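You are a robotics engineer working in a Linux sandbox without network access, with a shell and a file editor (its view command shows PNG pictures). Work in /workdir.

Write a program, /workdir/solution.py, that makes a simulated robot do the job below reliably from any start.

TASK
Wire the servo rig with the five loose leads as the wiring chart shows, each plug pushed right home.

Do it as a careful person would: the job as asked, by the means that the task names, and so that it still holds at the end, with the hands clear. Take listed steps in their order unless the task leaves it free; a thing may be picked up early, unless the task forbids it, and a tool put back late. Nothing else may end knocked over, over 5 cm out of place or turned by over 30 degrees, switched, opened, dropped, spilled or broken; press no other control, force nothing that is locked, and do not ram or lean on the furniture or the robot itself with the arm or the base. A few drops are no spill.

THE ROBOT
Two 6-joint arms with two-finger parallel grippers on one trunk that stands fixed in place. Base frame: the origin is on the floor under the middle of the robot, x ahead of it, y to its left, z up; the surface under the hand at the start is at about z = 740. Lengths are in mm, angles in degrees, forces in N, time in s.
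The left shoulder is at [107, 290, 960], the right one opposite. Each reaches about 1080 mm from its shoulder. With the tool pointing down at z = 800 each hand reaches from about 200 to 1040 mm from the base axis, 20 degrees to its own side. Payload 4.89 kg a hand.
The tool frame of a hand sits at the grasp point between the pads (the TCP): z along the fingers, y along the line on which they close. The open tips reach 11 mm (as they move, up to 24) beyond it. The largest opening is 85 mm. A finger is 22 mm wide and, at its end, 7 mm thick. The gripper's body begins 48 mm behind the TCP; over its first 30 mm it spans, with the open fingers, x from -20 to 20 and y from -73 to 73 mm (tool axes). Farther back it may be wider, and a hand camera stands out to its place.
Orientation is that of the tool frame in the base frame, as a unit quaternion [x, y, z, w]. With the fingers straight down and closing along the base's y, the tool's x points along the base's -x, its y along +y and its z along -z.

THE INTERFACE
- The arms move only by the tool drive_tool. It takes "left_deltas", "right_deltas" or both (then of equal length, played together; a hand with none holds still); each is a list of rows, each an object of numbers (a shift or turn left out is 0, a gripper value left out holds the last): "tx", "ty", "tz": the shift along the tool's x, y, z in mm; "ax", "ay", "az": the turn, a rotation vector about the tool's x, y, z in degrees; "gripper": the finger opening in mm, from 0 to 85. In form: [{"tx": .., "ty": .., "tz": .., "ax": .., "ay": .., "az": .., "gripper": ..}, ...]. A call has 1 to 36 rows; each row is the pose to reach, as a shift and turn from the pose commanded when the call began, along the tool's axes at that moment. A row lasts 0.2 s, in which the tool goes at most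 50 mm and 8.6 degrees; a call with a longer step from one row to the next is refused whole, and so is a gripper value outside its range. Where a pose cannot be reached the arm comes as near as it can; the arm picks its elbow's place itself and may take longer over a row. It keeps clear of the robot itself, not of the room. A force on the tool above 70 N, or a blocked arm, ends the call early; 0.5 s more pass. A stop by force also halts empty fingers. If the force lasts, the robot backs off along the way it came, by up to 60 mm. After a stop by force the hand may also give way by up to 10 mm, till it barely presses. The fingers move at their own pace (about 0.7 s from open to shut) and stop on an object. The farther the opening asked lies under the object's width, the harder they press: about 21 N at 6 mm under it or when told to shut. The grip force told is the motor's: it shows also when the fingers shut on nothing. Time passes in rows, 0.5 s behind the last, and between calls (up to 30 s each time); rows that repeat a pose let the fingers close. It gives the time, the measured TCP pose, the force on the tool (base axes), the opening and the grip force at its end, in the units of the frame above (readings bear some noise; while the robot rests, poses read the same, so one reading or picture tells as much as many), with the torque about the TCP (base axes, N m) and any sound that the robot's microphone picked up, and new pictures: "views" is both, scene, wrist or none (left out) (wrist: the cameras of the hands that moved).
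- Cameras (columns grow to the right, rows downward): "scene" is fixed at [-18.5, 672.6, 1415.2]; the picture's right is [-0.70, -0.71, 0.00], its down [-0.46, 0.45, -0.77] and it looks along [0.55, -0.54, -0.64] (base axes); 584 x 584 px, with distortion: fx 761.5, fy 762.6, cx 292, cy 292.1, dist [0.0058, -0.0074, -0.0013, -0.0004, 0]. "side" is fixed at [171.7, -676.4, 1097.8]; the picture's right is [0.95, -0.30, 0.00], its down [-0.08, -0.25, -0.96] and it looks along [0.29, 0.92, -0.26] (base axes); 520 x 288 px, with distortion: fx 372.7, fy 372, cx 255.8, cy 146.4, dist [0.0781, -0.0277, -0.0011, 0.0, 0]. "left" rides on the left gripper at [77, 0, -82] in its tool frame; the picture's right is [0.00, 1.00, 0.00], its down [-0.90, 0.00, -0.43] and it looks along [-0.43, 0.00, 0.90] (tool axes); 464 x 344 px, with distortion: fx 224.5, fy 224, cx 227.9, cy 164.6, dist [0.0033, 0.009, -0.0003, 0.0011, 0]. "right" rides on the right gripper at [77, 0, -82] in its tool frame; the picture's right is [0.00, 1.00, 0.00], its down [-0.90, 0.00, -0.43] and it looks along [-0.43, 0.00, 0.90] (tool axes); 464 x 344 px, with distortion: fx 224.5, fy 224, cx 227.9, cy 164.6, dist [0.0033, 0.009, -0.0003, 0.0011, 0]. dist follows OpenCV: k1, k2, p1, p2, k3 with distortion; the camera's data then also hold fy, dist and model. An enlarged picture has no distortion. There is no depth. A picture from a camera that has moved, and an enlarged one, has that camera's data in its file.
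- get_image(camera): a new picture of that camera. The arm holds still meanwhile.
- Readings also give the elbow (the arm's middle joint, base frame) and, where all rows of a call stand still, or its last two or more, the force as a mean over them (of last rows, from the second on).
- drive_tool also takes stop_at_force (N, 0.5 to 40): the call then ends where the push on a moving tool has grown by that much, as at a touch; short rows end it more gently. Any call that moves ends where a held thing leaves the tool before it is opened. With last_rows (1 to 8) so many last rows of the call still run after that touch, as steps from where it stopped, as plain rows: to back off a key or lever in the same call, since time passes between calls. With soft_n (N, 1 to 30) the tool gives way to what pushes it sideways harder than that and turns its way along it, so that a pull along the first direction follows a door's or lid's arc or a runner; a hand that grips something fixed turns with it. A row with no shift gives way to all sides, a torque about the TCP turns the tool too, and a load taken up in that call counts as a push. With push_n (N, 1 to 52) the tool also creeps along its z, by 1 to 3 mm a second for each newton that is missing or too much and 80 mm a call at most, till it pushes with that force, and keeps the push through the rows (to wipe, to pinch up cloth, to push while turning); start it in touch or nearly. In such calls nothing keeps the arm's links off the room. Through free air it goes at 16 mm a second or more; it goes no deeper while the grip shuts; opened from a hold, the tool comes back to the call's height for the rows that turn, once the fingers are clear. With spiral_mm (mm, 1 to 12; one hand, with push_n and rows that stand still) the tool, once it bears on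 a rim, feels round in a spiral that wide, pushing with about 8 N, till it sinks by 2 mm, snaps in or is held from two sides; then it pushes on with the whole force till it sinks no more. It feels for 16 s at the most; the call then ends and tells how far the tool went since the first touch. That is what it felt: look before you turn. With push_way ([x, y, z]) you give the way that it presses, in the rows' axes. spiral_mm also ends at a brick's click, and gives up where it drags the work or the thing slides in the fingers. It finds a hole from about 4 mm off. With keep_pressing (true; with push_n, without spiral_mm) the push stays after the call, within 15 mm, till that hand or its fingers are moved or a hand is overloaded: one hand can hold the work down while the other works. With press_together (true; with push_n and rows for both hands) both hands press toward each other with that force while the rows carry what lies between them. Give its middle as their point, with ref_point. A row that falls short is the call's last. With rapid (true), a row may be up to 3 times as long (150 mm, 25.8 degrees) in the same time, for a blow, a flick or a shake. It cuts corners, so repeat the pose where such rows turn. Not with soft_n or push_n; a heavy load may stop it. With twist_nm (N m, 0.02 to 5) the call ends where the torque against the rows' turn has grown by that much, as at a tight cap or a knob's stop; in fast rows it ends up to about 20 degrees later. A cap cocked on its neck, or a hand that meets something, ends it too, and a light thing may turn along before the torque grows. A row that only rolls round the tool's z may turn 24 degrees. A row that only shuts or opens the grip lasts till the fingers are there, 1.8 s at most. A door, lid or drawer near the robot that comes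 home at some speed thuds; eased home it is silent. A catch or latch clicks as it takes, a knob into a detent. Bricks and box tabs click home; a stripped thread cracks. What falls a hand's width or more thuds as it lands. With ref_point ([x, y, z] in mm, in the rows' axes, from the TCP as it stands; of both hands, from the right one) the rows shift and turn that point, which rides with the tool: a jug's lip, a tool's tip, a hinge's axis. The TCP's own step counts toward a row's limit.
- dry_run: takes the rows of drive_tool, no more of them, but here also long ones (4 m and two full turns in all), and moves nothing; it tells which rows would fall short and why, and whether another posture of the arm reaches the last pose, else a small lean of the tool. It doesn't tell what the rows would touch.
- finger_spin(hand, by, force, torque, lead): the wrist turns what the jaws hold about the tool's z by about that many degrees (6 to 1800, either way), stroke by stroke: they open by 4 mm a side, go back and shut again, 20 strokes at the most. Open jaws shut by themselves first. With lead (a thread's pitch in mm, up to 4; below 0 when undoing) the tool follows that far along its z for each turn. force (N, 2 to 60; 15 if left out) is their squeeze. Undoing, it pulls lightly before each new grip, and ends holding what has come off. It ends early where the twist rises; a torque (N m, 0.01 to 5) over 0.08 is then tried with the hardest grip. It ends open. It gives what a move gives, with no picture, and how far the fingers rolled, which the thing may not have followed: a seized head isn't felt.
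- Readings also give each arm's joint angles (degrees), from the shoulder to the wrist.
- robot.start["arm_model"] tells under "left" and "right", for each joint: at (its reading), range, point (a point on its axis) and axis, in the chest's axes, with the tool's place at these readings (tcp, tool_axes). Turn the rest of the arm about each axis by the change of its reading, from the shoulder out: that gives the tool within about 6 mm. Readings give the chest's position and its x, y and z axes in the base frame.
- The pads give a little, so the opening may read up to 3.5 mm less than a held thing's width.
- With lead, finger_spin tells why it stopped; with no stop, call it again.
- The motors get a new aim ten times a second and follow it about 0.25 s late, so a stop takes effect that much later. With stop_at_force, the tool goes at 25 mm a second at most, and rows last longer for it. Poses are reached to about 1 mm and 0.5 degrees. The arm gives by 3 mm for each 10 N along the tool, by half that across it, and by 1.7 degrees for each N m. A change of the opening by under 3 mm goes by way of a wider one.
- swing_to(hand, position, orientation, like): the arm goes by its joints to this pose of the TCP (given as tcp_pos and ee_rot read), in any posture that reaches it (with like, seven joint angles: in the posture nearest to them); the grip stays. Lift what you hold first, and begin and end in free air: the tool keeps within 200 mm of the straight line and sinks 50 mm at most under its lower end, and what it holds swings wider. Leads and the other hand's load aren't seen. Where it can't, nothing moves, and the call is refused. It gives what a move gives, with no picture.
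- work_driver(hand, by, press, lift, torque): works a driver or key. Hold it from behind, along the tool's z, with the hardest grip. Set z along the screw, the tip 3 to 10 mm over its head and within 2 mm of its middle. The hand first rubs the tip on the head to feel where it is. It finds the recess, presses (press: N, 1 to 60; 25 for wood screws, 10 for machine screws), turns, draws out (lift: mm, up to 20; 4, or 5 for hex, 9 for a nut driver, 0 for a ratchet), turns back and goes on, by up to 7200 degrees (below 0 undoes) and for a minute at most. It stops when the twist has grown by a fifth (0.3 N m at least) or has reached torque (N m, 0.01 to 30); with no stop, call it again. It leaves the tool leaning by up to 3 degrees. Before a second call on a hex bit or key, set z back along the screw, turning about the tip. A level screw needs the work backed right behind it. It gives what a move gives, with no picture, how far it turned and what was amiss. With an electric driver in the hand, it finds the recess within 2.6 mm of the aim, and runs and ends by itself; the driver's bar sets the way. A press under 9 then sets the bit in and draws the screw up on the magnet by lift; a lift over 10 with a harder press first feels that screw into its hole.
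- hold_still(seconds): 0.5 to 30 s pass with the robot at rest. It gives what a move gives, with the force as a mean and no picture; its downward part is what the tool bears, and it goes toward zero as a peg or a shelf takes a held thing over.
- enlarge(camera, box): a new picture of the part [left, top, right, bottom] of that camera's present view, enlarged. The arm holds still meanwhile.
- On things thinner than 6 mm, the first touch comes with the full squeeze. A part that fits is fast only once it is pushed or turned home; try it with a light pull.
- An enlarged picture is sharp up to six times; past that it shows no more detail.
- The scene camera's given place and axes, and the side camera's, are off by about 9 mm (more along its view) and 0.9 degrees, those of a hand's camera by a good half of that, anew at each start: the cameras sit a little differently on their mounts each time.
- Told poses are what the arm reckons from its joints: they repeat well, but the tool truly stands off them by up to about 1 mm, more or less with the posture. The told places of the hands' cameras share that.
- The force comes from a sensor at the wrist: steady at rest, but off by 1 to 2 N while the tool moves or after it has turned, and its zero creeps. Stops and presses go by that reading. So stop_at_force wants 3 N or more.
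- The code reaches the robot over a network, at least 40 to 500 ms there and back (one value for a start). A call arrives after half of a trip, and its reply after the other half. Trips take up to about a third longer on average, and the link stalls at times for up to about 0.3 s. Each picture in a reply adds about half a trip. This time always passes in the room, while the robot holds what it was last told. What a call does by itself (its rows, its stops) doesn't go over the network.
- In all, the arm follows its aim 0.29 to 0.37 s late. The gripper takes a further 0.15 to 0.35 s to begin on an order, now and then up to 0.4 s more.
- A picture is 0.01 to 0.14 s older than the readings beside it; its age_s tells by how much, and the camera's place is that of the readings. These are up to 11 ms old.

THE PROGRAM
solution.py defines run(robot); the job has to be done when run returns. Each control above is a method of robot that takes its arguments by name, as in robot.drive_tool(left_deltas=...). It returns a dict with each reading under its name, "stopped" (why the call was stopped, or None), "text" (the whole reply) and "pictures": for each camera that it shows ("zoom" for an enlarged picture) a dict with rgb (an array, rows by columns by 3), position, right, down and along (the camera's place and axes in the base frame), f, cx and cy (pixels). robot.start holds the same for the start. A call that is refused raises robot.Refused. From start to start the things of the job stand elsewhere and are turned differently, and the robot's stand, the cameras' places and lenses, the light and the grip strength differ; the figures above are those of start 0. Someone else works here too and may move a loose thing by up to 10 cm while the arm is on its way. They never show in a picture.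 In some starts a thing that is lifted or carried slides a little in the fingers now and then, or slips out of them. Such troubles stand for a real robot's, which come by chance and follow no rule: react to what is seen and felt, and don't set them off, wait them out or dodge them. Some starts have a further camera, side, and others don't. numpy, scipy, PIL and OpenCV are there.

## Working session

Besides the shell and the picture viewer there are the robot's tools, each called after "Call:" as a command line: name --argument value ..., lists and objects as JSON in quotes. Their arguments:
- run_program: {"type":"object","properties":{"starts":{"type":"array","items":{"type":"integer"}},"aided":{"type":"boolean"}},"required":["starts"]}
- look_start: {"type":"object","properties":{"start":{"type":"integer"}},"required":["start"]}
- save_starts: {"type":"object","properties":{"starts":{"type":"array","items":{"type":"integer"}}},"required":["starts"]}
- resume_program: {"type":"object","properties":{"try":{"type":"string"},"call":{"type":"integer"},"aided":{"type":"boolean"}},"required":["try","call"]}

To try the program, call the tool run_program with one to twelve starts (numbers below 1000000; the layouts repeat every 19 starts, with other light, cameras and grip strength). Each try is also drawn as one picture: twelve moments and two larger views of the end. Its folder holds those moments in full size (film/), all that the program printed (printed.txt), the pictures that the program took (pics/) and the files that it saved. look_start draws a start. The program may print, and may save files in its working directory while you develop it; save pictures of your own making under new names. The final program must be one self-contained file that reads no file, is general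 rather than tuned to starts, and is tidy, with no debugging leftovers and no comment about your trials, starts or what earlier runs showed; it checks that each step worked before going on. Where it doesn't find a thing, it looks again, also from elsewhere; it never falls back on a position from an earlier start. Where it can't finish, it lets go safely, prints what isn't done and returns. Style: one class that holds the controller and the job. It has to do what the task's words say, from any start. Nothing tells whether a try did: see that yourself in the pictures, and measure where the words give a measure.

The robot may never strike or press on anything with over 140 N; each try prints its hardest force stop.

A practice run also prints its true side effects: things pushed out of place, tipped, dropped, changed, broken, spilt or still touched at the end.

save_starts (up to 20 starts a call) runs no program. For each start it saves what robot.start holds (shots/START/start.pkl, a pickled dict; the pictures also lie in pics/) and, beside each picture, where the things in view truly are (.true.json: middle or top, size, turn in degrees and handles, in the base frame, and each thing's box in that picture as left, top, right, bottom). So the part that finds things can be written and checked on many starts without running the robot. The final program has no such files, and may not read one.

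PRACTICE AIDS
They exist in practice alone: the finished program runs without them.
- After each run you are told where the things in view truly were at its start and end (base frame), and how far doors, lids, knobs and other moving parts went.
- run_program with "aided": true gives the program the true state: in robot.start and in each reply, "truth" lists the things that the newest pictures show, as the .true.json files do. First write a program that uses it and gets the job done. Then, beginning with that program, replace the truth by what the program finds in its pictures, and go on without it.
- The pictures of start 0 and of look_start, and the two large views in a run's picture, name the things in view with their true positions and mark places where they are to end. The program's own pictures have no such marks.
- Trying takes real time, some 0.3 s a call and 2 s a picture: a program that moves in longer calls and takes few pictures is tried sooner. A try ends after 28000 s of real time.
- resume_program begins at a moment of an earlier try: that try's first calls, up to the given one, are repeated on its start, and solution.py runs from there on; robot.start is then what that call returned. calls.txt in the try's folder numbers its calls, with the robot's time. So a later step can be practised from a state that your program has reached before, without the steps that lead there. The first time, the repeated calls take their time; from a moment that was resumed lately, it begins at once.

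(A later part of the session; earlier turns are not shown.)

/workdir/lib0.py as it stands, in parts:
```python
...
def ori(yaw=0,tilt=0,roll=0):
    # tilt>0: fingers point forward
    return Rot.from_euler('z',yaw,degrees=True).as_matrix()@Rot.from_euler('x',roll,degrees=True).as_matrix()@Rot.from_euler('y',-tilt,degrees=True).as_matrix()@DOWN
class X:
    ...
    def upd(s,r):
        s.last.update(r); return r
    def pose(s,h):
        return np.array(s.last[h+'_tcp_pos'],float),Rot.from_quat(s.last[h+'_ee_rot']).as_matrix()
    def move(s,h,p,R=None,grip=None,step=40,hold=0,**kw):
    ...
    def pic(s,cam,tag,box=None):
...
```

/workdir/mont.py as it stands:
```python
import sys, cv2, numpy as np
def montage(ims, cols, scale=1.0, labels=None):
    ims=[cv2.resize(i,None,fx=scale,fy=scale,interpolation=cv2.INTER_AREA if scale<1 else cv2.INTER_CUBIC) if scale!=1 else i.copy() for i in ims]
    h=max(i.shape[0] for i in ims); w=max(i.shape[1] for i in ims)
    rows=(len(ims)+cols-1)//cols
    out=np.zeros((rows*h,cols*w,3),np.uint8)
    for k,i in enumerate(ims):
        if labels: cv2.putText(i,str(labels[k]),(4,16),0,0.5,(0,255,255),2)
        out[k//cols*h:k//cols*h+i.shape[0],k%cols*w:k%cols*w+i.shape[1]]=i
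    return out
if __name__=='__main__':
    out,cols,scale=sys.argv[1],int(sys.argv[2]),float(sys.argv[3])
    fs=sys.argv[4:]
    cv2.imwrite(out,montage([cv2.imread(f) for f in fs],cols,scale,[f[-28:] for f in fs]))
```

View /workdir/v/a.png

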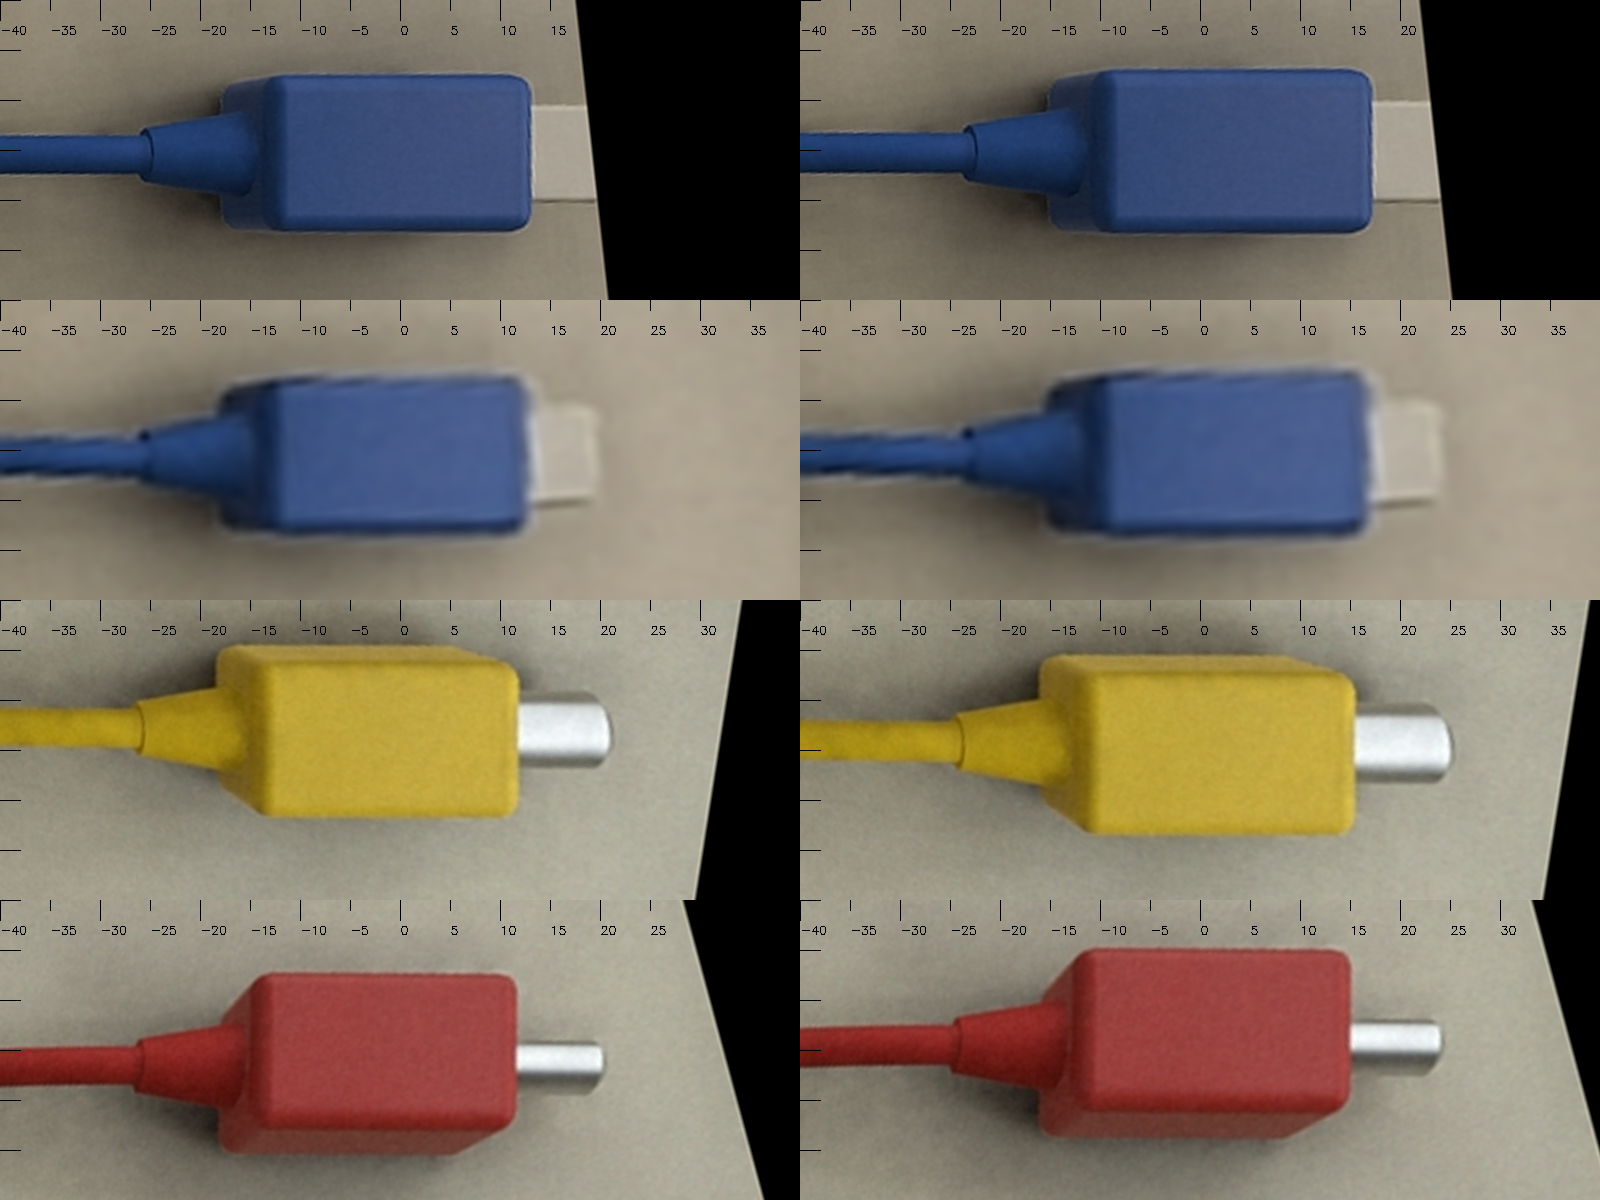

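View /workdir/v/b.png

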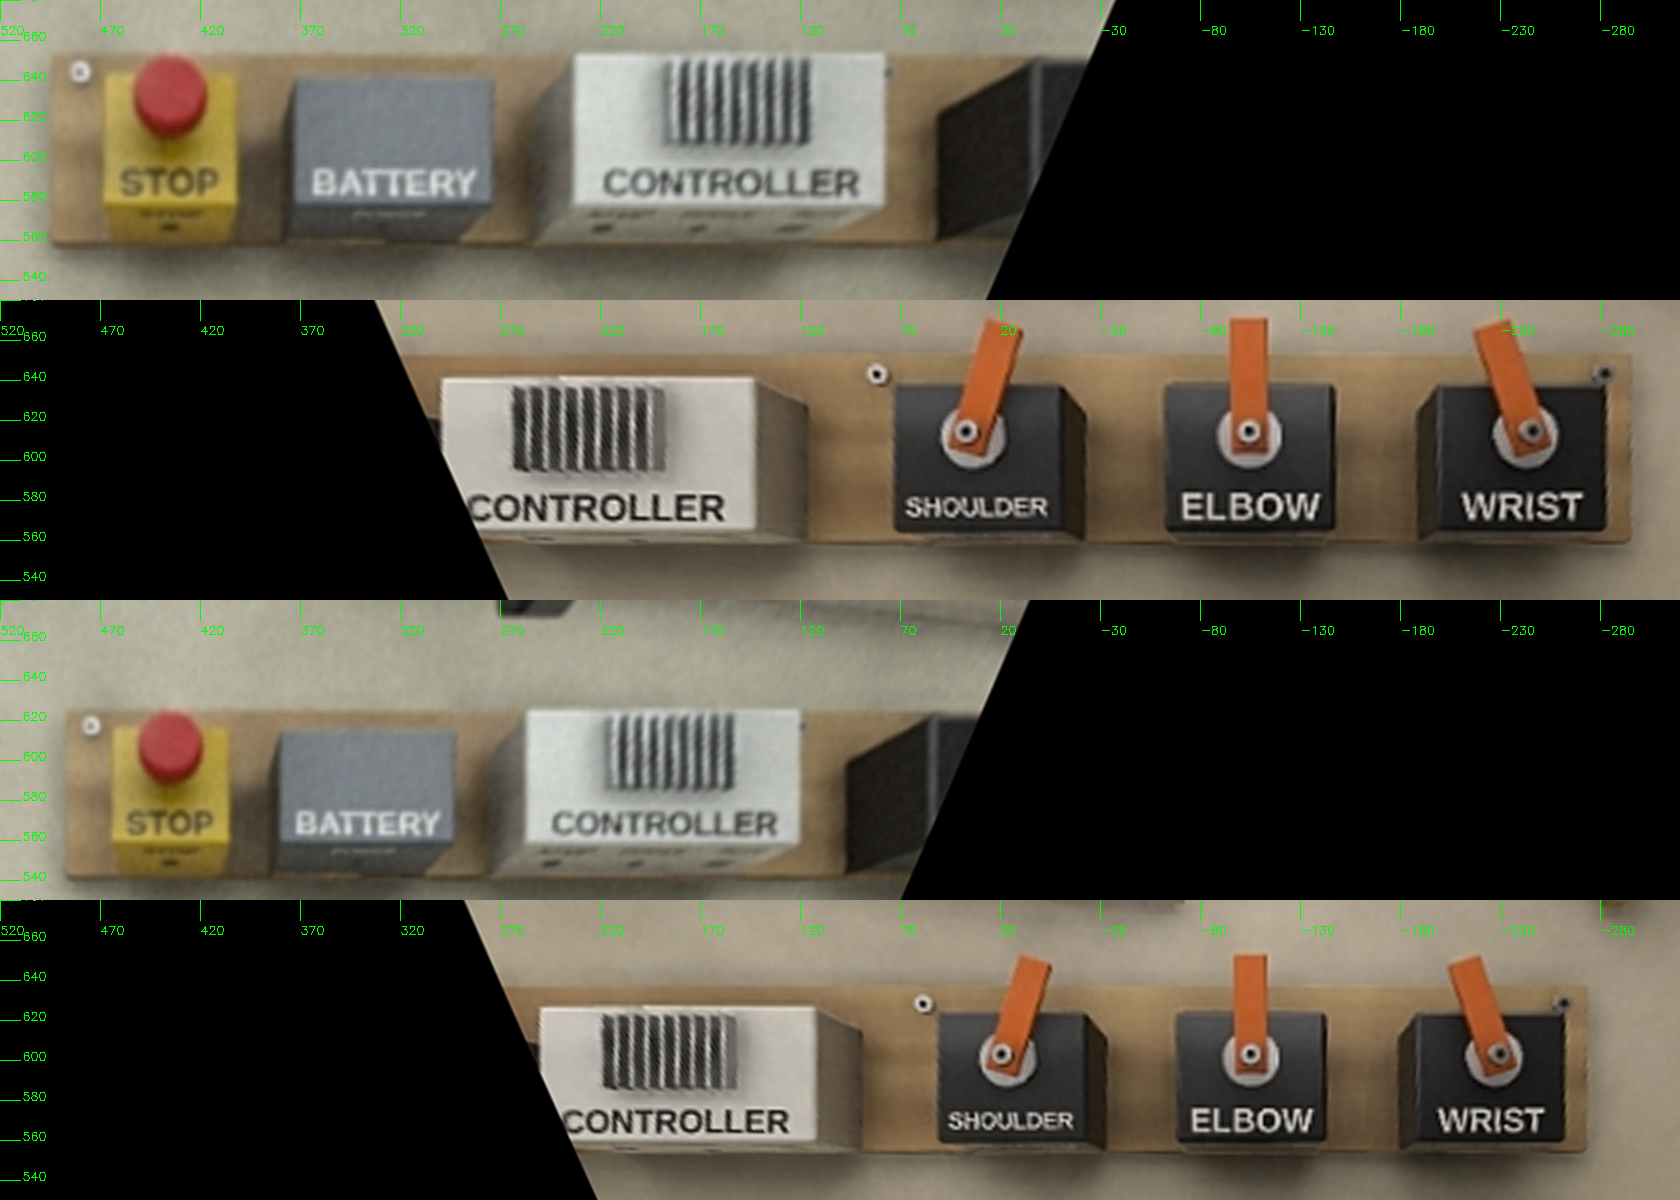

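```bash
cd /workdir; cat >> lib0.py <<'E'
def show(x,h,tag=''):
    l=x.last
    extra=[t for t in l['text'].split('\n') if not t.startswith(('clock','left_','right_','chest','right joints','left joints'))]
    print(tag,l['clock'],l[h+'_tcp_pos'],'F',l[h+'_contact_force'],'T',l[h+'_ft_torque'],'w',l[h+'_width'],l[h+'_grip_force'],l['stopped'],extra)
def delta(x,h,d,n=1,hold=0,grip=None,**kw):
    p0,R0=x.pose(h); d=R0.T@np.array(d,float)
    rows=[dict(zip(('tx','ty','tz'),map(float,d*k/n))) for k in list(range(1,n+1))+[n]*hold]
    if grip is not None:
        for r in rows: r['gripper']=grip
    return x.upd(x.r.drive_tool(**{h+'_deltas':rows},**kw))
def settle(x,h,p,R,grip=None):
    x.move(h,p,R,grip,hold=1); x.move(h,p,R,grip,hold=1)
def plugs(x,col):
    return [(t['centre'],t['yaw'],t['tilt']) for t in x.last.get('truth',[]) if t['name']==col+' plug']
def grasp(x,h,c,head,back=3,z=765.5):
    a=np.radians(head); p=np.array([c[0]-back*np.cos(a),c[1]-back*np.sin(a),z])
    x.move(h,p+[0,0,70],ori(head),30)
    settle(x,h,p+[0,0,20],ori(head),30); show(x,h,'above')
    x.move(h,p,ori(head),30,step=5,stop_at_force=8); show(x,h,'down')
    delta(x,h,[0,0,0],grip=0); show(x,h,'shut')
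    delta(x,h,[0,0,40],n=3); show(x,h,'lift')
E
cat lib0.py > solution.py; cat >> solution.py <<'E'
def run(robot):
    x=X(robot); h='right'
    grasp(x,h,(463,-106),-7)
    x.pic(h,'a0'); x.pic(h,'a1',[168,150,288,260])
    settle(x,h,[559-26-10,-124.1,770.6+18.5],ori(0)); show(x,h,'front')
    x.pic(h,'a2',[168,160,288,270]); print(plugs(x,'blue'))
    delta(x,h,[8,0,0],n=2,hold=2); show(x,h,'near')
    x.pic(h,'a3',[168,160,288,270])
    for k in range(20):
        delta(x,h,[1,0,0],hold=2); show(x,h,f'step{k}')
        if abs(x.last[h+'_contact_force'][0])>25: break
    x.pic(h,'a4',[168,160,288,270]); print(plugs(x,'blue'))
    for k in range(10):
        delta(x,h,[-1,0,0],hold=2); show(x,h,f'back{k}')
        if x.last[h+'_contact_force'][0]>5: break
    delta(x,h,[0,0,0],grip=30); show(x,h,'open')
    delta(x,h,[0,0,50],n=3); show(x,h,'up')
    x.pic(h,'a5'); print(plugs(x,'blue'))
    x.move(h,[450,-120,930],ori(0),85)
    x.pic(h,'a6'); print(plugs(x,'blue'))
    x.pic('scene','a7')
E
```

```text
(no output)
```

Call:
run_program --starts '[0]' --aided true

```text
start 0: the program ran to its end; ended at 75 s after 50 calls; force stops 0; side effects: none; picture: runs/004_start0/film.png
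truly, at the start (base frame, mm): yellow lead middle [371.0, 213.0, 743.0]; yellow plug middle [470.0, 282.0, 747.0], turned -82.0 degrees; yellow plug middle [485.0, 173.0, 747.0], turned -83.0 degrees; red lead middle [391.0, 393.0, 743.0]; red plug middle [491.0, 400.0, 747.0], turned -106.0 degrees; red plug middle [471.0, 332.0, 747.0], turned -106.0 degrees; blue lead middle [373.0, 142.0, 745.0]; blue plug middle [469.0, 123.0, 747.0], turned -124.0 degrees; blue plug middle [433.0, 62.0, 747.0], turned -121.0 degrees; blue lead middle [275.0, -11.0, 743.0]; blue plug middle [366.0, 29.0, 747.0], turned -87.0 degrees; blue plug middle [370.0, -41.0, 747.0], turned -87.0 degrees; blue lead middle [366.0, -130.0, 743.0]; blue plug middle [463.0, -106.0, 747.0], turned -97.0 degrees; blue plug middle [455.0, -176.0, 747.0], turned -97.0 degrees; rig stop button middle [598.0, 435.0, 813.0], slid to -0.0 (shut 0.0, open 5.0)
truly, at the end (base frame, mm): yellow lead middle [371.0, 213.0, 743.0]; yellow plug middle [470.0, 282.0, 747.0], turned -82.0 degrees; yellow plug middle [485.0, 173.0, 747.0], turned -83.0 degrees; red lead middle [391.0, 393.0, 743.0]; red plug middle [491.0, 400.0, 747.0], turned -106.0 degrees; red plug middle [471.0, 332.0, 747.0], turned -106.0 degrees; blue lead middle [373.0, 142.0, 745.0]; blue plug middle [469.0, 123.0, 747.0], turned -124.0 degrees; blue plug middle [433.0, 62.0, 747.0], turned -121.0 degrees; blue lead middle [275.0, -11.0, 743.0]; blue plug middle [366.0, 29.0, 747.0], turned -87.0 degrees; blue plug middle [370.0, -41.0, 747.0], turned -87.0 degrees; blue lead middle [431.0, -119.0, 750.0]; blue plug middle [546.0, -124.0, 770.0], turned -90.0 degrees; blue plug middle [472.0, -198.0, 747.0], turned -122.0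 degrees; rig stop button middle [598.0, 435.0, 813.0], slid to -0.0 (shut 0.0, open 5.0)
truly, parts that move: rig stop button slides from 0 (shut) to 5 (open) mm: -0 at the start, -0 to -0 on the way, -0 at the end
, -123.4, 787.5] F [-16.7, -0.4, 2.0] T [0.05, 0.17, 0.02] w 16.0 20.6 None []
back2 56.1 [543.8, -123.4, 787.5] F [-13.1, -0.8, 0.6] T [0.12, 0.15, 0.0] w 16.0 20.4 None []
back3 57.7 [543.8, -123.4, 787.5] F [-10.9, 1.9, 0.2] T [0.06, 0.15, 0.04] w 16.0 20.7 None []
back4 59.3 [543.7, -123.4, 787.4] F [-9.1, 0.3, -0.1] T [0.03, 0.12, 0.03] w 16.0 21.1 None []
back5 61.0 [543.7, -123.4, 787.4] F [-4.8, 0.1, -1.0] T [0.07, 0.12, 0.02] w 16.0 20.7 None []
back6 62.6 [543.7, -123.4, 787.4] F [-2.4, 2.8, -1.4] T [0.01, 0.11, 0.05] w 16.0 21.5 None []
back7 64.2 [543.5, -123.4, 787.3] F [2.4, 2.7, -3.2] T [0.05, 0.06, 0.06] w 16.0 20.6 None []
back8 65.8 [543.5, -123.4, 787.3] F [4.5, 0.9, -3.5] T [0.06, 0.06, 0.03] w 16.0 20.8 None []
back9 67.4 [543.4, -123.5, 787.2] F [6.5, 2.9, -4.5] T [0.07, -0.01, 0.06] w 16.0 21.2 None []
open 69.4 [543.4, -123.4, 787.2] F [0.2, 0.1, 0.2] T [-0.02, 0.02, 0.0] w 30.0 0.1 None []
up 71.0 [540.6, -124.3, 838.9] F [0.1, 0.0, -0.5] T [-0.01, 0.0, -0.01] w 30.0 0.1 None []
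a5 (344, 464, 3) {'position': array([ 463.9, -124.5,  921. ]), 'right': array([-1.2e-03,  1.0e+00,  2.0e-04]), 'down': array([0.9036, 0.0011, 0.4284]), 'along': array([ 4.284e-01,  7.000e-04, -9.036e-01]), 'f': 224.5, 'cx': 227.9, 'cy': 164.6, 'fy': 224.0, 'dist': array([ 0.0033,  0.009 , -0.0003,  0.0011,  0.    ]), 'model': 'radial', 'age_s': 0.036}
[([469.0, 123.0, 747.0], -124.0, 88), ([433.0, 62.0, 747.0], -121.0, 90), ([366.0, 29.0, 747.0], -87.0, 90), ([370.0, -41.0, 747.0], -87.0, 90), ([546.0, -124.0, 770.0], -90.0, 91), ([472.0, -198.0, 747.0], -122.0, 90)]
a6 (344, 464, 3) {'position': array([ 373.9, -119.4, 1012.3]), 'right': array([-0.0014,  1.    , -0.0042]), 'down': array([0.905 , 0.0031, 0.4255]), 'along': array([ 0.4255, -0.0032, -0.905 ]), 'f': 224.5, 'cx': 227.9, 'cy': 164.6, 'fy': 224.0, 'dist': array([ 0.0033,  0.009 , -0.0003,  0.0011,  0.    ]), 'model': 'radial', 'age_s': 0.028}
[([469.0, 123.0, 747.0], -124.0, 88), ([433.0, 62.0, 747.0], -121.0, 90), ([366.0, 29.0, 747.0], -87.0, 90), ([370.0, -41.0, 747.0], -87.0, 90), ([546.0, -124.0, 770.0], -90.0, 91), ([472.0, -198.0, 747.0], -122.0, 90)]
a7 (584, 584, 3) {'position': array([ -18.5,  672.6, 1415.2]), 'right': array([-0.7036, -0.7106,  0.    ]), 'down': array([-0.4552,  0.4507, -0.7679]), 'along': array([ 0.5456, -0.5403, -0.6406]), 'f': 761.5, 'cx': 292.0, 'cy': 292.1, 'fy': 762.6, 'dist': array([ 0.0058, -0.0074, -0.0013, -0.0004,  0.    ]), 'model': 'radial', 'age_s': 0.043}
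```

```bash
cd /workdir; d=$(ls -d runs/*|tail -1); cd $d; python3 ../../mont.py ../../v/a.png 4 1 a?.png; grep -av '^a[0-9]' printed.txt | cut -c1-330
```

```text
above 5.3 [459.8, -105.1, 785.7] F [-0.4, 0.1, 0.2] T [-0.01, -0.07, 0.0] w 30.4 0.1 None []
down 7.4 [459.9, -105.6, 764.8] F [0.3, -0.1, 0.0] T [0.01, 0.05, 0.0] w 30.4 0.0 None []
shut 9.6 [459.8, -105.6, 764.7] F [0.4, -0.1, 0.0] T [0.01, 0.06, 0.01] w 16.0 21.5 None []
lift 11.2 [459.3, -106.1, 804.7] F [0.2, -0.2, -0.3] T [0.03, 0.02, -0.02] w 16.0 20.6 None []
front 15.5 [523.2, -123.9, 789.0] F [0.2, 0.2, -0.2] T [-0.01, 0.03, 0.0] w 16.0 20.6 None []
[([469.0, 123.0, 747.0], -124.0, 88), ([433.0, 62.0, 747.0], -121.0, 90), ([366.0, 29.0, 747.0], -87.0, 90), ([370.0, -41.0, 747.0], -87.0, 90), ([526.0, -125.0, 771.0], -91.0, 91), ([457.0, -178.0, 747.0], -104.0, 90)]
near 17.9 [530.6, -123.8, 789.0] F [0.0, 0.1, -0.3] T [-0.02, 0.01, -0.01] w 16.0 21.4 None []
step0 20.1 [532.3, -123.9, 789.0] F [0.1, -0.4, -0.1] T [0.06, 0.01, -0.02] w 16.0 20.9 None []
step1 21.7 [532.7, -124.6, 789.1] F [0.1, -0.1, 0.1] T [0.01, 0.02, -0.01] w 16.0 20.5 None []
step2 23.3 [533.4, -123.6, 788.4] F [0.0, 0.4, -1.3] T [-0.03, 0.12, -0.01] w 16.0 20.6 None []
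step3 24.9 [534.6, -123.8, 788.4] F [-1.2, 0.4, 0.1] T [-0.02, 0.09, -0.01] w 16.0 20.9 None []
step4 26.5 [535.5, -123.7, 788.4] F [-2.4, 0.4, 0.4] T [-0.01, 0.07, -0.01] w 16.0 20.7 None []
step5 28.2 [535.7, -123.6, 788.4] F [-3.7, 0.3, 0.6] T [-0.01, 0.09, -0.02] w 16.0 20.8 None []
step6 29.8 [536.3, -123.7, 788.5] F [-3.9, 0.4, 0.8] T [-0.01, 0.06, -0.01] w 16.0 20.3 None []
step7 31.4 [536.5, -123.8, 788.6] F [-5.3, 2.2, 1.2] T [0.03, 0.11, 0.03] w 16.0 21.2 None []
step8 32.9 [537.8, -123.4, 788.5] F [-6.9, 0.2, 1.9] T [-0.01, 0.11, -0.02] w 16.0 20.6 None []
step9 34.5 [538.3, -123.7, 788.7] F [-8.7, 1.5, 2.0] T [0.07, 0.15, 0.01] w 16.0 20.9 None []
step10 36.1 [538.6, -123.7, 788.7] F [-9.6, 1.7, 1.7] T [0.06, 0.15, 0.04] w 16.0 20.8 None []
step11 37.7 [540.4, -123.5, 788.3] F [-7.8, 0.1, 1.7] T [0.04, 0.13, -0.01] w 16.0 20.9 None []
step12 39.3 [541.3, -123.8, 788.3] F [-8.2, 1.4, 1.0] T [0.07, 0.11, 0.03] w 16.0 21.5 None ['heard: snap']
step13 40.9 [542.5, -123.7, 788.2] F [-8.3, 1.7, 1.3] T [0.07, 0.09, 0.04] w 16.0 20.9 None []
step14 42.5 [542.8, -123.7, 788.2] F [-9.2, -0.3, 1.8] T [0.04, 0.08, 0.01] w 16.0 20.6 None []
step15 44.1 [542.8, -123.7, 788.3] F [-14.0, -0.7, 3.2] T [0.02, 0.08, 0.01] w 16.0 20.9 None []
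step16 45.7 [542.9, -123.7, 788.3] F [-15.8, 1.1, 3.3] T [0.06, 0.12, 0.04] w 16.0 21.0 None []
step17 47.3 [542.9, -123.7, 788.3] F [-17.8, -0.8, 3.9] T [0.03, 0.12, 0.0] w 16.0 21.0 None []
step18 49.0 [543.7, -123.3, 787.7] F [-19.1, -1.0, 3.2] T [0.07, 0.2, 0.0] w 16.0 20.8 None []
step19 50.6 [543.8, -123.3, 787.6] F [-19.8, -0.8, 2.7] T [0.06, 0.25, 0.0] w 16.0 20.8 None []
[([469.0, 123.0, 747.0], -124.0, 88), ([433.0, 62.0, 747.0], -121.0, 90), ([366.0, 29.0, 747.0], -87.0, 90), ([370.0, -41.0, 747.0], -87.0, 90), ([546.0, -124.0, 770.0], -90.0, 90), ([472.0, -198.0, 747.0], -122.0, 90)]
back0 52.8 [543.8, -123.4, 787.5] F [-18.6, 1.3, 2.0] T [0.09, 0.18, 0.03] w 16.0 20.9 None []
back1 54.4 [543.8, -123.4, 787.5] F [-16.7, -0.4, 2.0] T [0.05, 0.17, 0.02] w 16.0 20.6 None []
back2 56.1 [543.8, -123.4, 787.5] F [-13.1, -0.8, 0.6] T [0.12, 0.15, 0.0] w 16.0 20.4 None []
back3 57.7 [543.8, -123.4, 787.5] F [-10.9, 1.9, 0.2] T [0.06, 0.15, 0.04] w 16.0 20.7 None []
back4 59.3 [543.7, -123.4, 787.4] F [-9.1, 0.3, -0.1] T [0.03, 0.12, 0.03] w 16.0 21.1 None []
back5 61.0 [543.7, -123.4, 787.4] F [-4.8, 0.1, -1.0] T [0.07, 0.12, 0.02] w 16.0 20.7 None []
back6 62.6 [543.7, -123.4, 787.4] F [-2.4, 2.8, -1.4] T [0.01, 0.11, 0.05] w 16.0 21.5 None []
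back7 64.2 [543.5, -123.4, 787.3] F [2.4, 2.7, -3.2] T [0.05, 0.06, 0.06] w 16.0 20.6 None []
back8 65.8 [543.5, -123.4, 787.3] F [4.5, 0.9, -3.5] T [0.06, 0.06, 0.03] w 16.0 20.8 None []
back9 67.4 [543.4, -123.5, 787.2] F [6.5, 2.9, -4.5] T [0.07, -0.01, 0.06] w 16.0 21.2 None []
open 69.4 [543.4, -123.4, 787.2] F [0.2, 0.1, 0.2] T [-0.02, 0.02, 0.0] w 30.0 0.1 None []
up 71.0 [540.6, -124.3, 838.9] F [0.1, 0.0, -0.5] T [-0.01, 0.0, -0.01] w 30.0 0.1 None []
[([469.0, 123.0, 747.0], -124.0, 88), ([433.0, 62.0, 747.0], -121.0, 90), ([366.0, 29.0, 747.0], -87.0, 90), ([370.0, -41.0, 747.0], -87.0, 90), ([546.0, -124.0, 770.0], -90.0, 91), ([472.0, -198.0, 747.0], -122.0, 90)]
[([469.0, 123.0, 747.0], -124.0, 88), ([433.0, 62.0, 747.0], -121.0, 90), ([366.0, 29.0, 747.0], -87.0, 90), ([370.0, -41.0, 747.0], -87.0, 90), ([546.0, -124.0, 770.0], -90.0, 91), ([472.0, -198.0, 747.0], -122.0, 90)]
```

View /workdir/v/a.png

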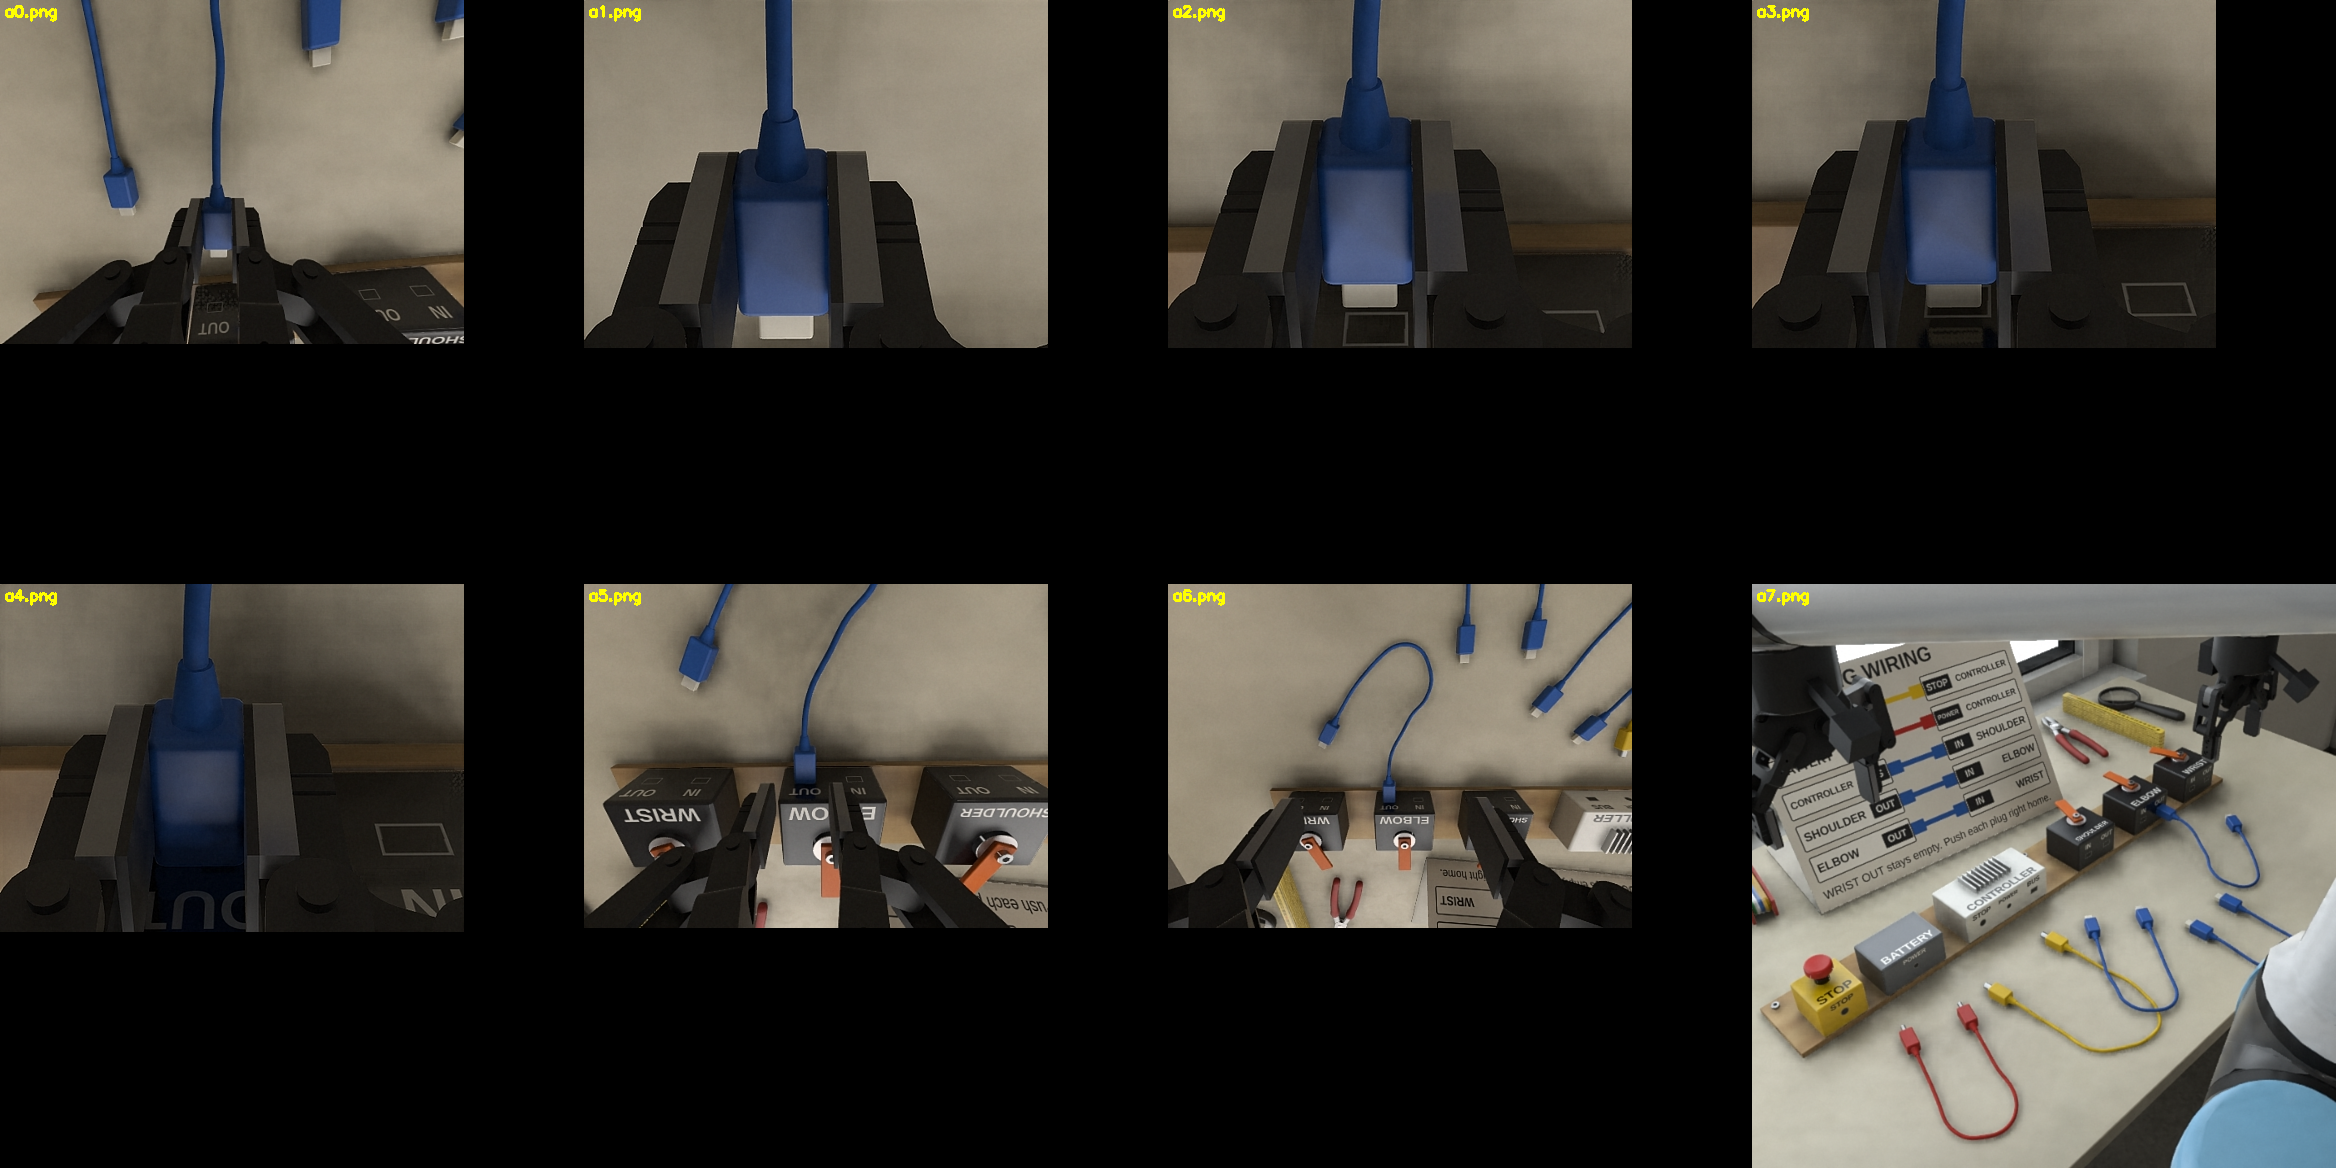

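```bash
cd /workdir; cat lib0.py > solution.py; cat >> solution.py <<'E'
def trial(x,h,x0,y,z,offs):
    for dy,dz in offs:
        settle(x,h,[x0-3,y+dy,z+dz],ori(0)); p=x.pose(h)[0]
        delta(x,h,[11,0,0],n=11,hold=2,stop_at_force=10); q=x.pose(h)[0]
        print('off',dy,dz,'real',(p-[x0,y,z]).round(1),'end',(q-[x0,y,z]).round(1),x.last[h+'_contact_force'],x.last['stopped'] and 1)
        delta(x,h,[-16,0,0],n=4)
def run(robot):
    x=X(robot); h='right'
    x.move(h,[480,-300,800],ori(0),16); x.move(h,[480,-300,770],ori(0),16,hold=2)
    delta(x,h,[0,0,-14],n=28,stop_at_force=4); show(x,h,'touch16')
    x.move(h,[480,-300,770],ori(0),28,hold=3)
    delta(x,h,[0,0,-14],n=28,stop_at_force=4); show(x,h,'touch28')
    x.move(h,[480,-300,850],ori(0),28)
    grasp(x,h,(463,-106),-7,z=768)
    x.pic(h,'a1',[178,170,278,280])
    z=770.7+(x.pose(h)[0][2]-40-747)
    trial(x,h,533,-123.8,z,[(0,0),(1,0),(-1,0),(1.6,0),(-1.6,0),(2.3,0),(0,1),(0,-1),(0,1.6),(0,-1.6),(0,2.3),(0,-2.3)])
    x.pic(h,'a2',[178,170,278,280]); print(plugs(x,'blue'))
    settle(x,h,[531,-123.8+2,z+2.5],ori(0))
    x.upd(robot.drive_tool(right_deltas=[{}]*3,push_n=16,spiral_mm=5,push_way=[-1,0,0])); show(x,h,'spiral')
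    x.pic(h,'a3',[178,170,278,280]); print(plugs(x,'blue'))
    for k in range(10):
        delta(x,h,[-2.5,0,0],hold=2); show(x,h,f'back{k}')
    delta(x,h,[0,0,0],grip=30); delta(x,h,[0,0,50],n=3)
    x.move(h,[450,-300,1000],ori(0),85)
    h='left'
    grasp(x,h,(471-1,332),-16,z=767)
    x.pic(h,'b1',[178,170,278,280])
    z=769.7+(x.pose(h)[0][2]-40-747)
    trial(x,h,531,335.2,z,[(0,0),(1,0),(-1,0),(1.6,0),(-1.6,0),(0,1),(0,-1),(0,1.6),(0,-1.6)])
    x.pic(h,'b2',[178,170,278,280]); print(plugs(x,'red'))
    settle(x,h,[529,335.2-2,z-2.5],ori(0))
    x.upd(robot.drive_tool(left_deltas=[{}]*3,push_n=16,spiral_mm=5,push_way=[-1,0,0])); show(x,h,'spiral')
    x.pic(h,'b3',[178,170,278,280]); print(plugs(x,'red'))
    for k in range(10):
        delta(x,h,[-2.5,0,0],hold=2); show(x,h,f'back{k}')
E
```

```text
(no output)
```

Call:
run_program --starts '[0]' --aided true

```text
start 0: the program ran to its end; ended at 265 s after 137 calls; force stops 0; side effects: sv power lead b is still touched; picture: runs/005_start0/film.png
truly, at the start (base frame, mm): yellow lead middle [371.0, 213.0, 743.0]; yellow plug middle [470.0, 282.0, 747.0], turned -82.0 degrees; yellow plug middle [485.0, 173.0, 747.0], turned -83.0 degrees; red lead middle [391.0, 393.0, 743.0]; red plug middle [491.0, 400.0, 747.0], turned -106.0 degrees; red plug middle [471.0, 332.0, 747.0], turned -106.0 degrees; blue lead middle [373.0, 142.0, 745.0]; blue plug middle [469.0, 123.0, 747.0], turned -124.0 degrees; blue plug middle [433.0, 62.0, 747.0], turned -121.0 degrees; blue lead middle [275.0, -11.0, 743.0]; blue plug middle [366.0, 29.0, 747.0], turned -87.0 degrees; blue plug middle [370.0, -41.0, 747.0], turned -87.0 degrees; blue lead middle [366.0, -130.0, 743.0];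 blue plug middle [463.0, -106.0, 747.0], turned -97.0 degrees; blue plug middle [455.0, -176.0, 747.0], turned -97.0 degrees; rig stop button middle [598.0, 435.0, 813.0], slid to -0.0 (shut 0.0, open 5.0)
truly, at the end (base frame, mm): yellow lead middle [371.0, 213.0, 743.0]; yellow plug middle [470.0, 282.0, 747.0], turned -82.0 degrees; yellow plug middle [485.0, 173.0, 747.0], turned -83.0 degrees; red lead middle [421.0, 355.0, 751.0]; red plug middle [504.0, 407.0, 747.0], turned -79.0 degrees; red plug middle [522.0, 335.0, 770.0], turned -90.0 degrees; blue lead middle [373.0, 142.0, 745.0]; blue plug middle [469.0, 123.0, 747.0], turned -124.0 degrees; blue plug middle [433.0, 62.0, 747.0], turned -121.0 degrees; blue lead middle [275.0, -11.0, 743.0]; blue plug middle [366.0, 29.0, 747.0], turned -87.0 degrees; blue plug middle [370.0, -41.0, 747.0], turned -87.0 degrees; blue lead middle [415.0, -133.0, 743.0]; blue plug middle [519.0, -123.0, 747.0], turned -104.0 degrees; blue plug middle [483.0, -211.0, 747.0], turned -117.0 degrees; rig stop button middle [598.0, 435.0, 813.0], slid to -0.0 (shut 0.0, open 5.0)
truly, parts that move: rig stop button slides from 0 (shut) to 5 (open) mm: -0 at the start, -0 to -0 on the way, -0 at the end
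 -0. ] [-5.6, 1.9, 1.3] None
off 1.6 0 real [-2.8  1.5 -0.8] end [ 5.9  0.2 -0. ] [-5.3, -4.3, 4.5] None
off -1.6 0 real [-3.  -1.2 -0.2] end [ 6.2 -0.1 -0. ] [-5.3, 1.9, 1.3] None
off 0 1 real [-2.6  0.5  0.1] end [ 6.1  0.1 -0.1] [-6.1, 0.2, -1.2] None
off 0 -1 real [-3.1 -0.4 -0. ] end [ 5.9 -0.1  0.1] [-4.3, 0.4, 0.7] None
off 0 1.6 real [-2.1  0.   1.8] end [6.6 0.2 0.8] [-6.1, 0.1, -1.5] None
off 0 -1.6 real [-2.6  0.3 -2.4] end [ 1.2  0.1 -2.4] [-1.5, -0.4, -0.5] 1
b2 (348, 464, 3) {'position': array([439.3, 336.1, 869.1]), 'right': array([-0.0038,  1.    , -0.0063]), 'down': array([0.9038, 0.0063, 0.4278]), 'along': array([ 0.4278, -0.004 , -0.9038]), 'f': 709.3, 'cx': 231.7, 'cy': -17.2, 'age_s': 0.051}
[([502.0, 405.0, 747.0], -81.0, 90), ([521.0, 335.0, 768.0], -90.0, 89)]
spiral 248.2 [543.6, 335.0, 791.2] F [-1.1, -0.6, -0.4] T [0.05, -0.02, -0.02] w 16.0 20.6 stopped in row 3 (left hand): it sank and bears again, or is held from two sides; the commanded pose is now the measured one ['the left tool went since the first touch: [11.1, 1.6, 2.1]', 'heard: snap', 'stopped in row 3 (left hand): it sank and bears again, or is held from two sides; the commanded pose is now the measured one']
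b3 (348, 464, 3) {'position': array([468.4, 335. , 874.3]), 'right': array([-3.3e-03,  1.0e+00,  2.0e-04]), 'down': array([0.9155, 0.0029, 0.4023]), 'along': array([ 0.4023,  0.0015, -0.9155]), 'f': 709.3, 'cx': 231.7, 'cy': -17.2, 'age_s': 0.034}
[([503.0, 406.0, 747.0], -80.0, 90), ([547.0, 335.0, 771.0], -90.0, 88)]
back0 250.4 [543.5, 335.0, 791.1] F [4.3, -0.3, -1.8] T [0.01, -0.01, -0.01] w 16.0 21.1 None []
back1 252.0 [541.5, 335.0, 790.8] F [8.9, -0.9, -2.3] T [0.07, 0.01, -0.01] w 16.0 20.9 None []
back2 253.6 [537.3, 335.1, 791.1] F [3.7, -0.2, -0.7] T [-0.01, 0.04, -0.01] w 16.0 20.7 None []
back3 255.2 [533.4, 335.0, 791.2] F [0.5, 0.0, 0.6] T [0.02, 0.12, 0.01] w 16.0 20.9 None ['heard: pop']
back4 256.8 [531.9, 334.9, 791.1] F [0.9, -0.9, 0.2] T [0.14, 0.13, 0.0] w 16.0 20.9 None []
back5 258.4 [528.7, 334.8, 790.8] F [0.1, -0.1, -0.2] T [0.03, 0.01, -0.01] w 16.0 20.7 None []
back6 260.0 [525.8, 334.9, 790.6] F [0.8, -0.5, -0.4] T [0.09, 0.12, -0.01] w 16.0 21.4 None []
back7 261.6 [524.2, 335.0, 790.8] F [0.4, -0.6, -0.3] T [0.09, 0.07, 0.0] w 16.0 21.0 None []
back8 263.2 [521.0, 335.0, 790.6] F [0.5, -0.6, -0.2] T [0.09, 0.07, 0.0] w 16.0 20.6 None []
back9 264.8 [518.5, 335.0, 790.6] F [0.5, 0.2, -0.5] T [-0.01, 0.07, 0.0] w 16.0 20.6 None []
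```

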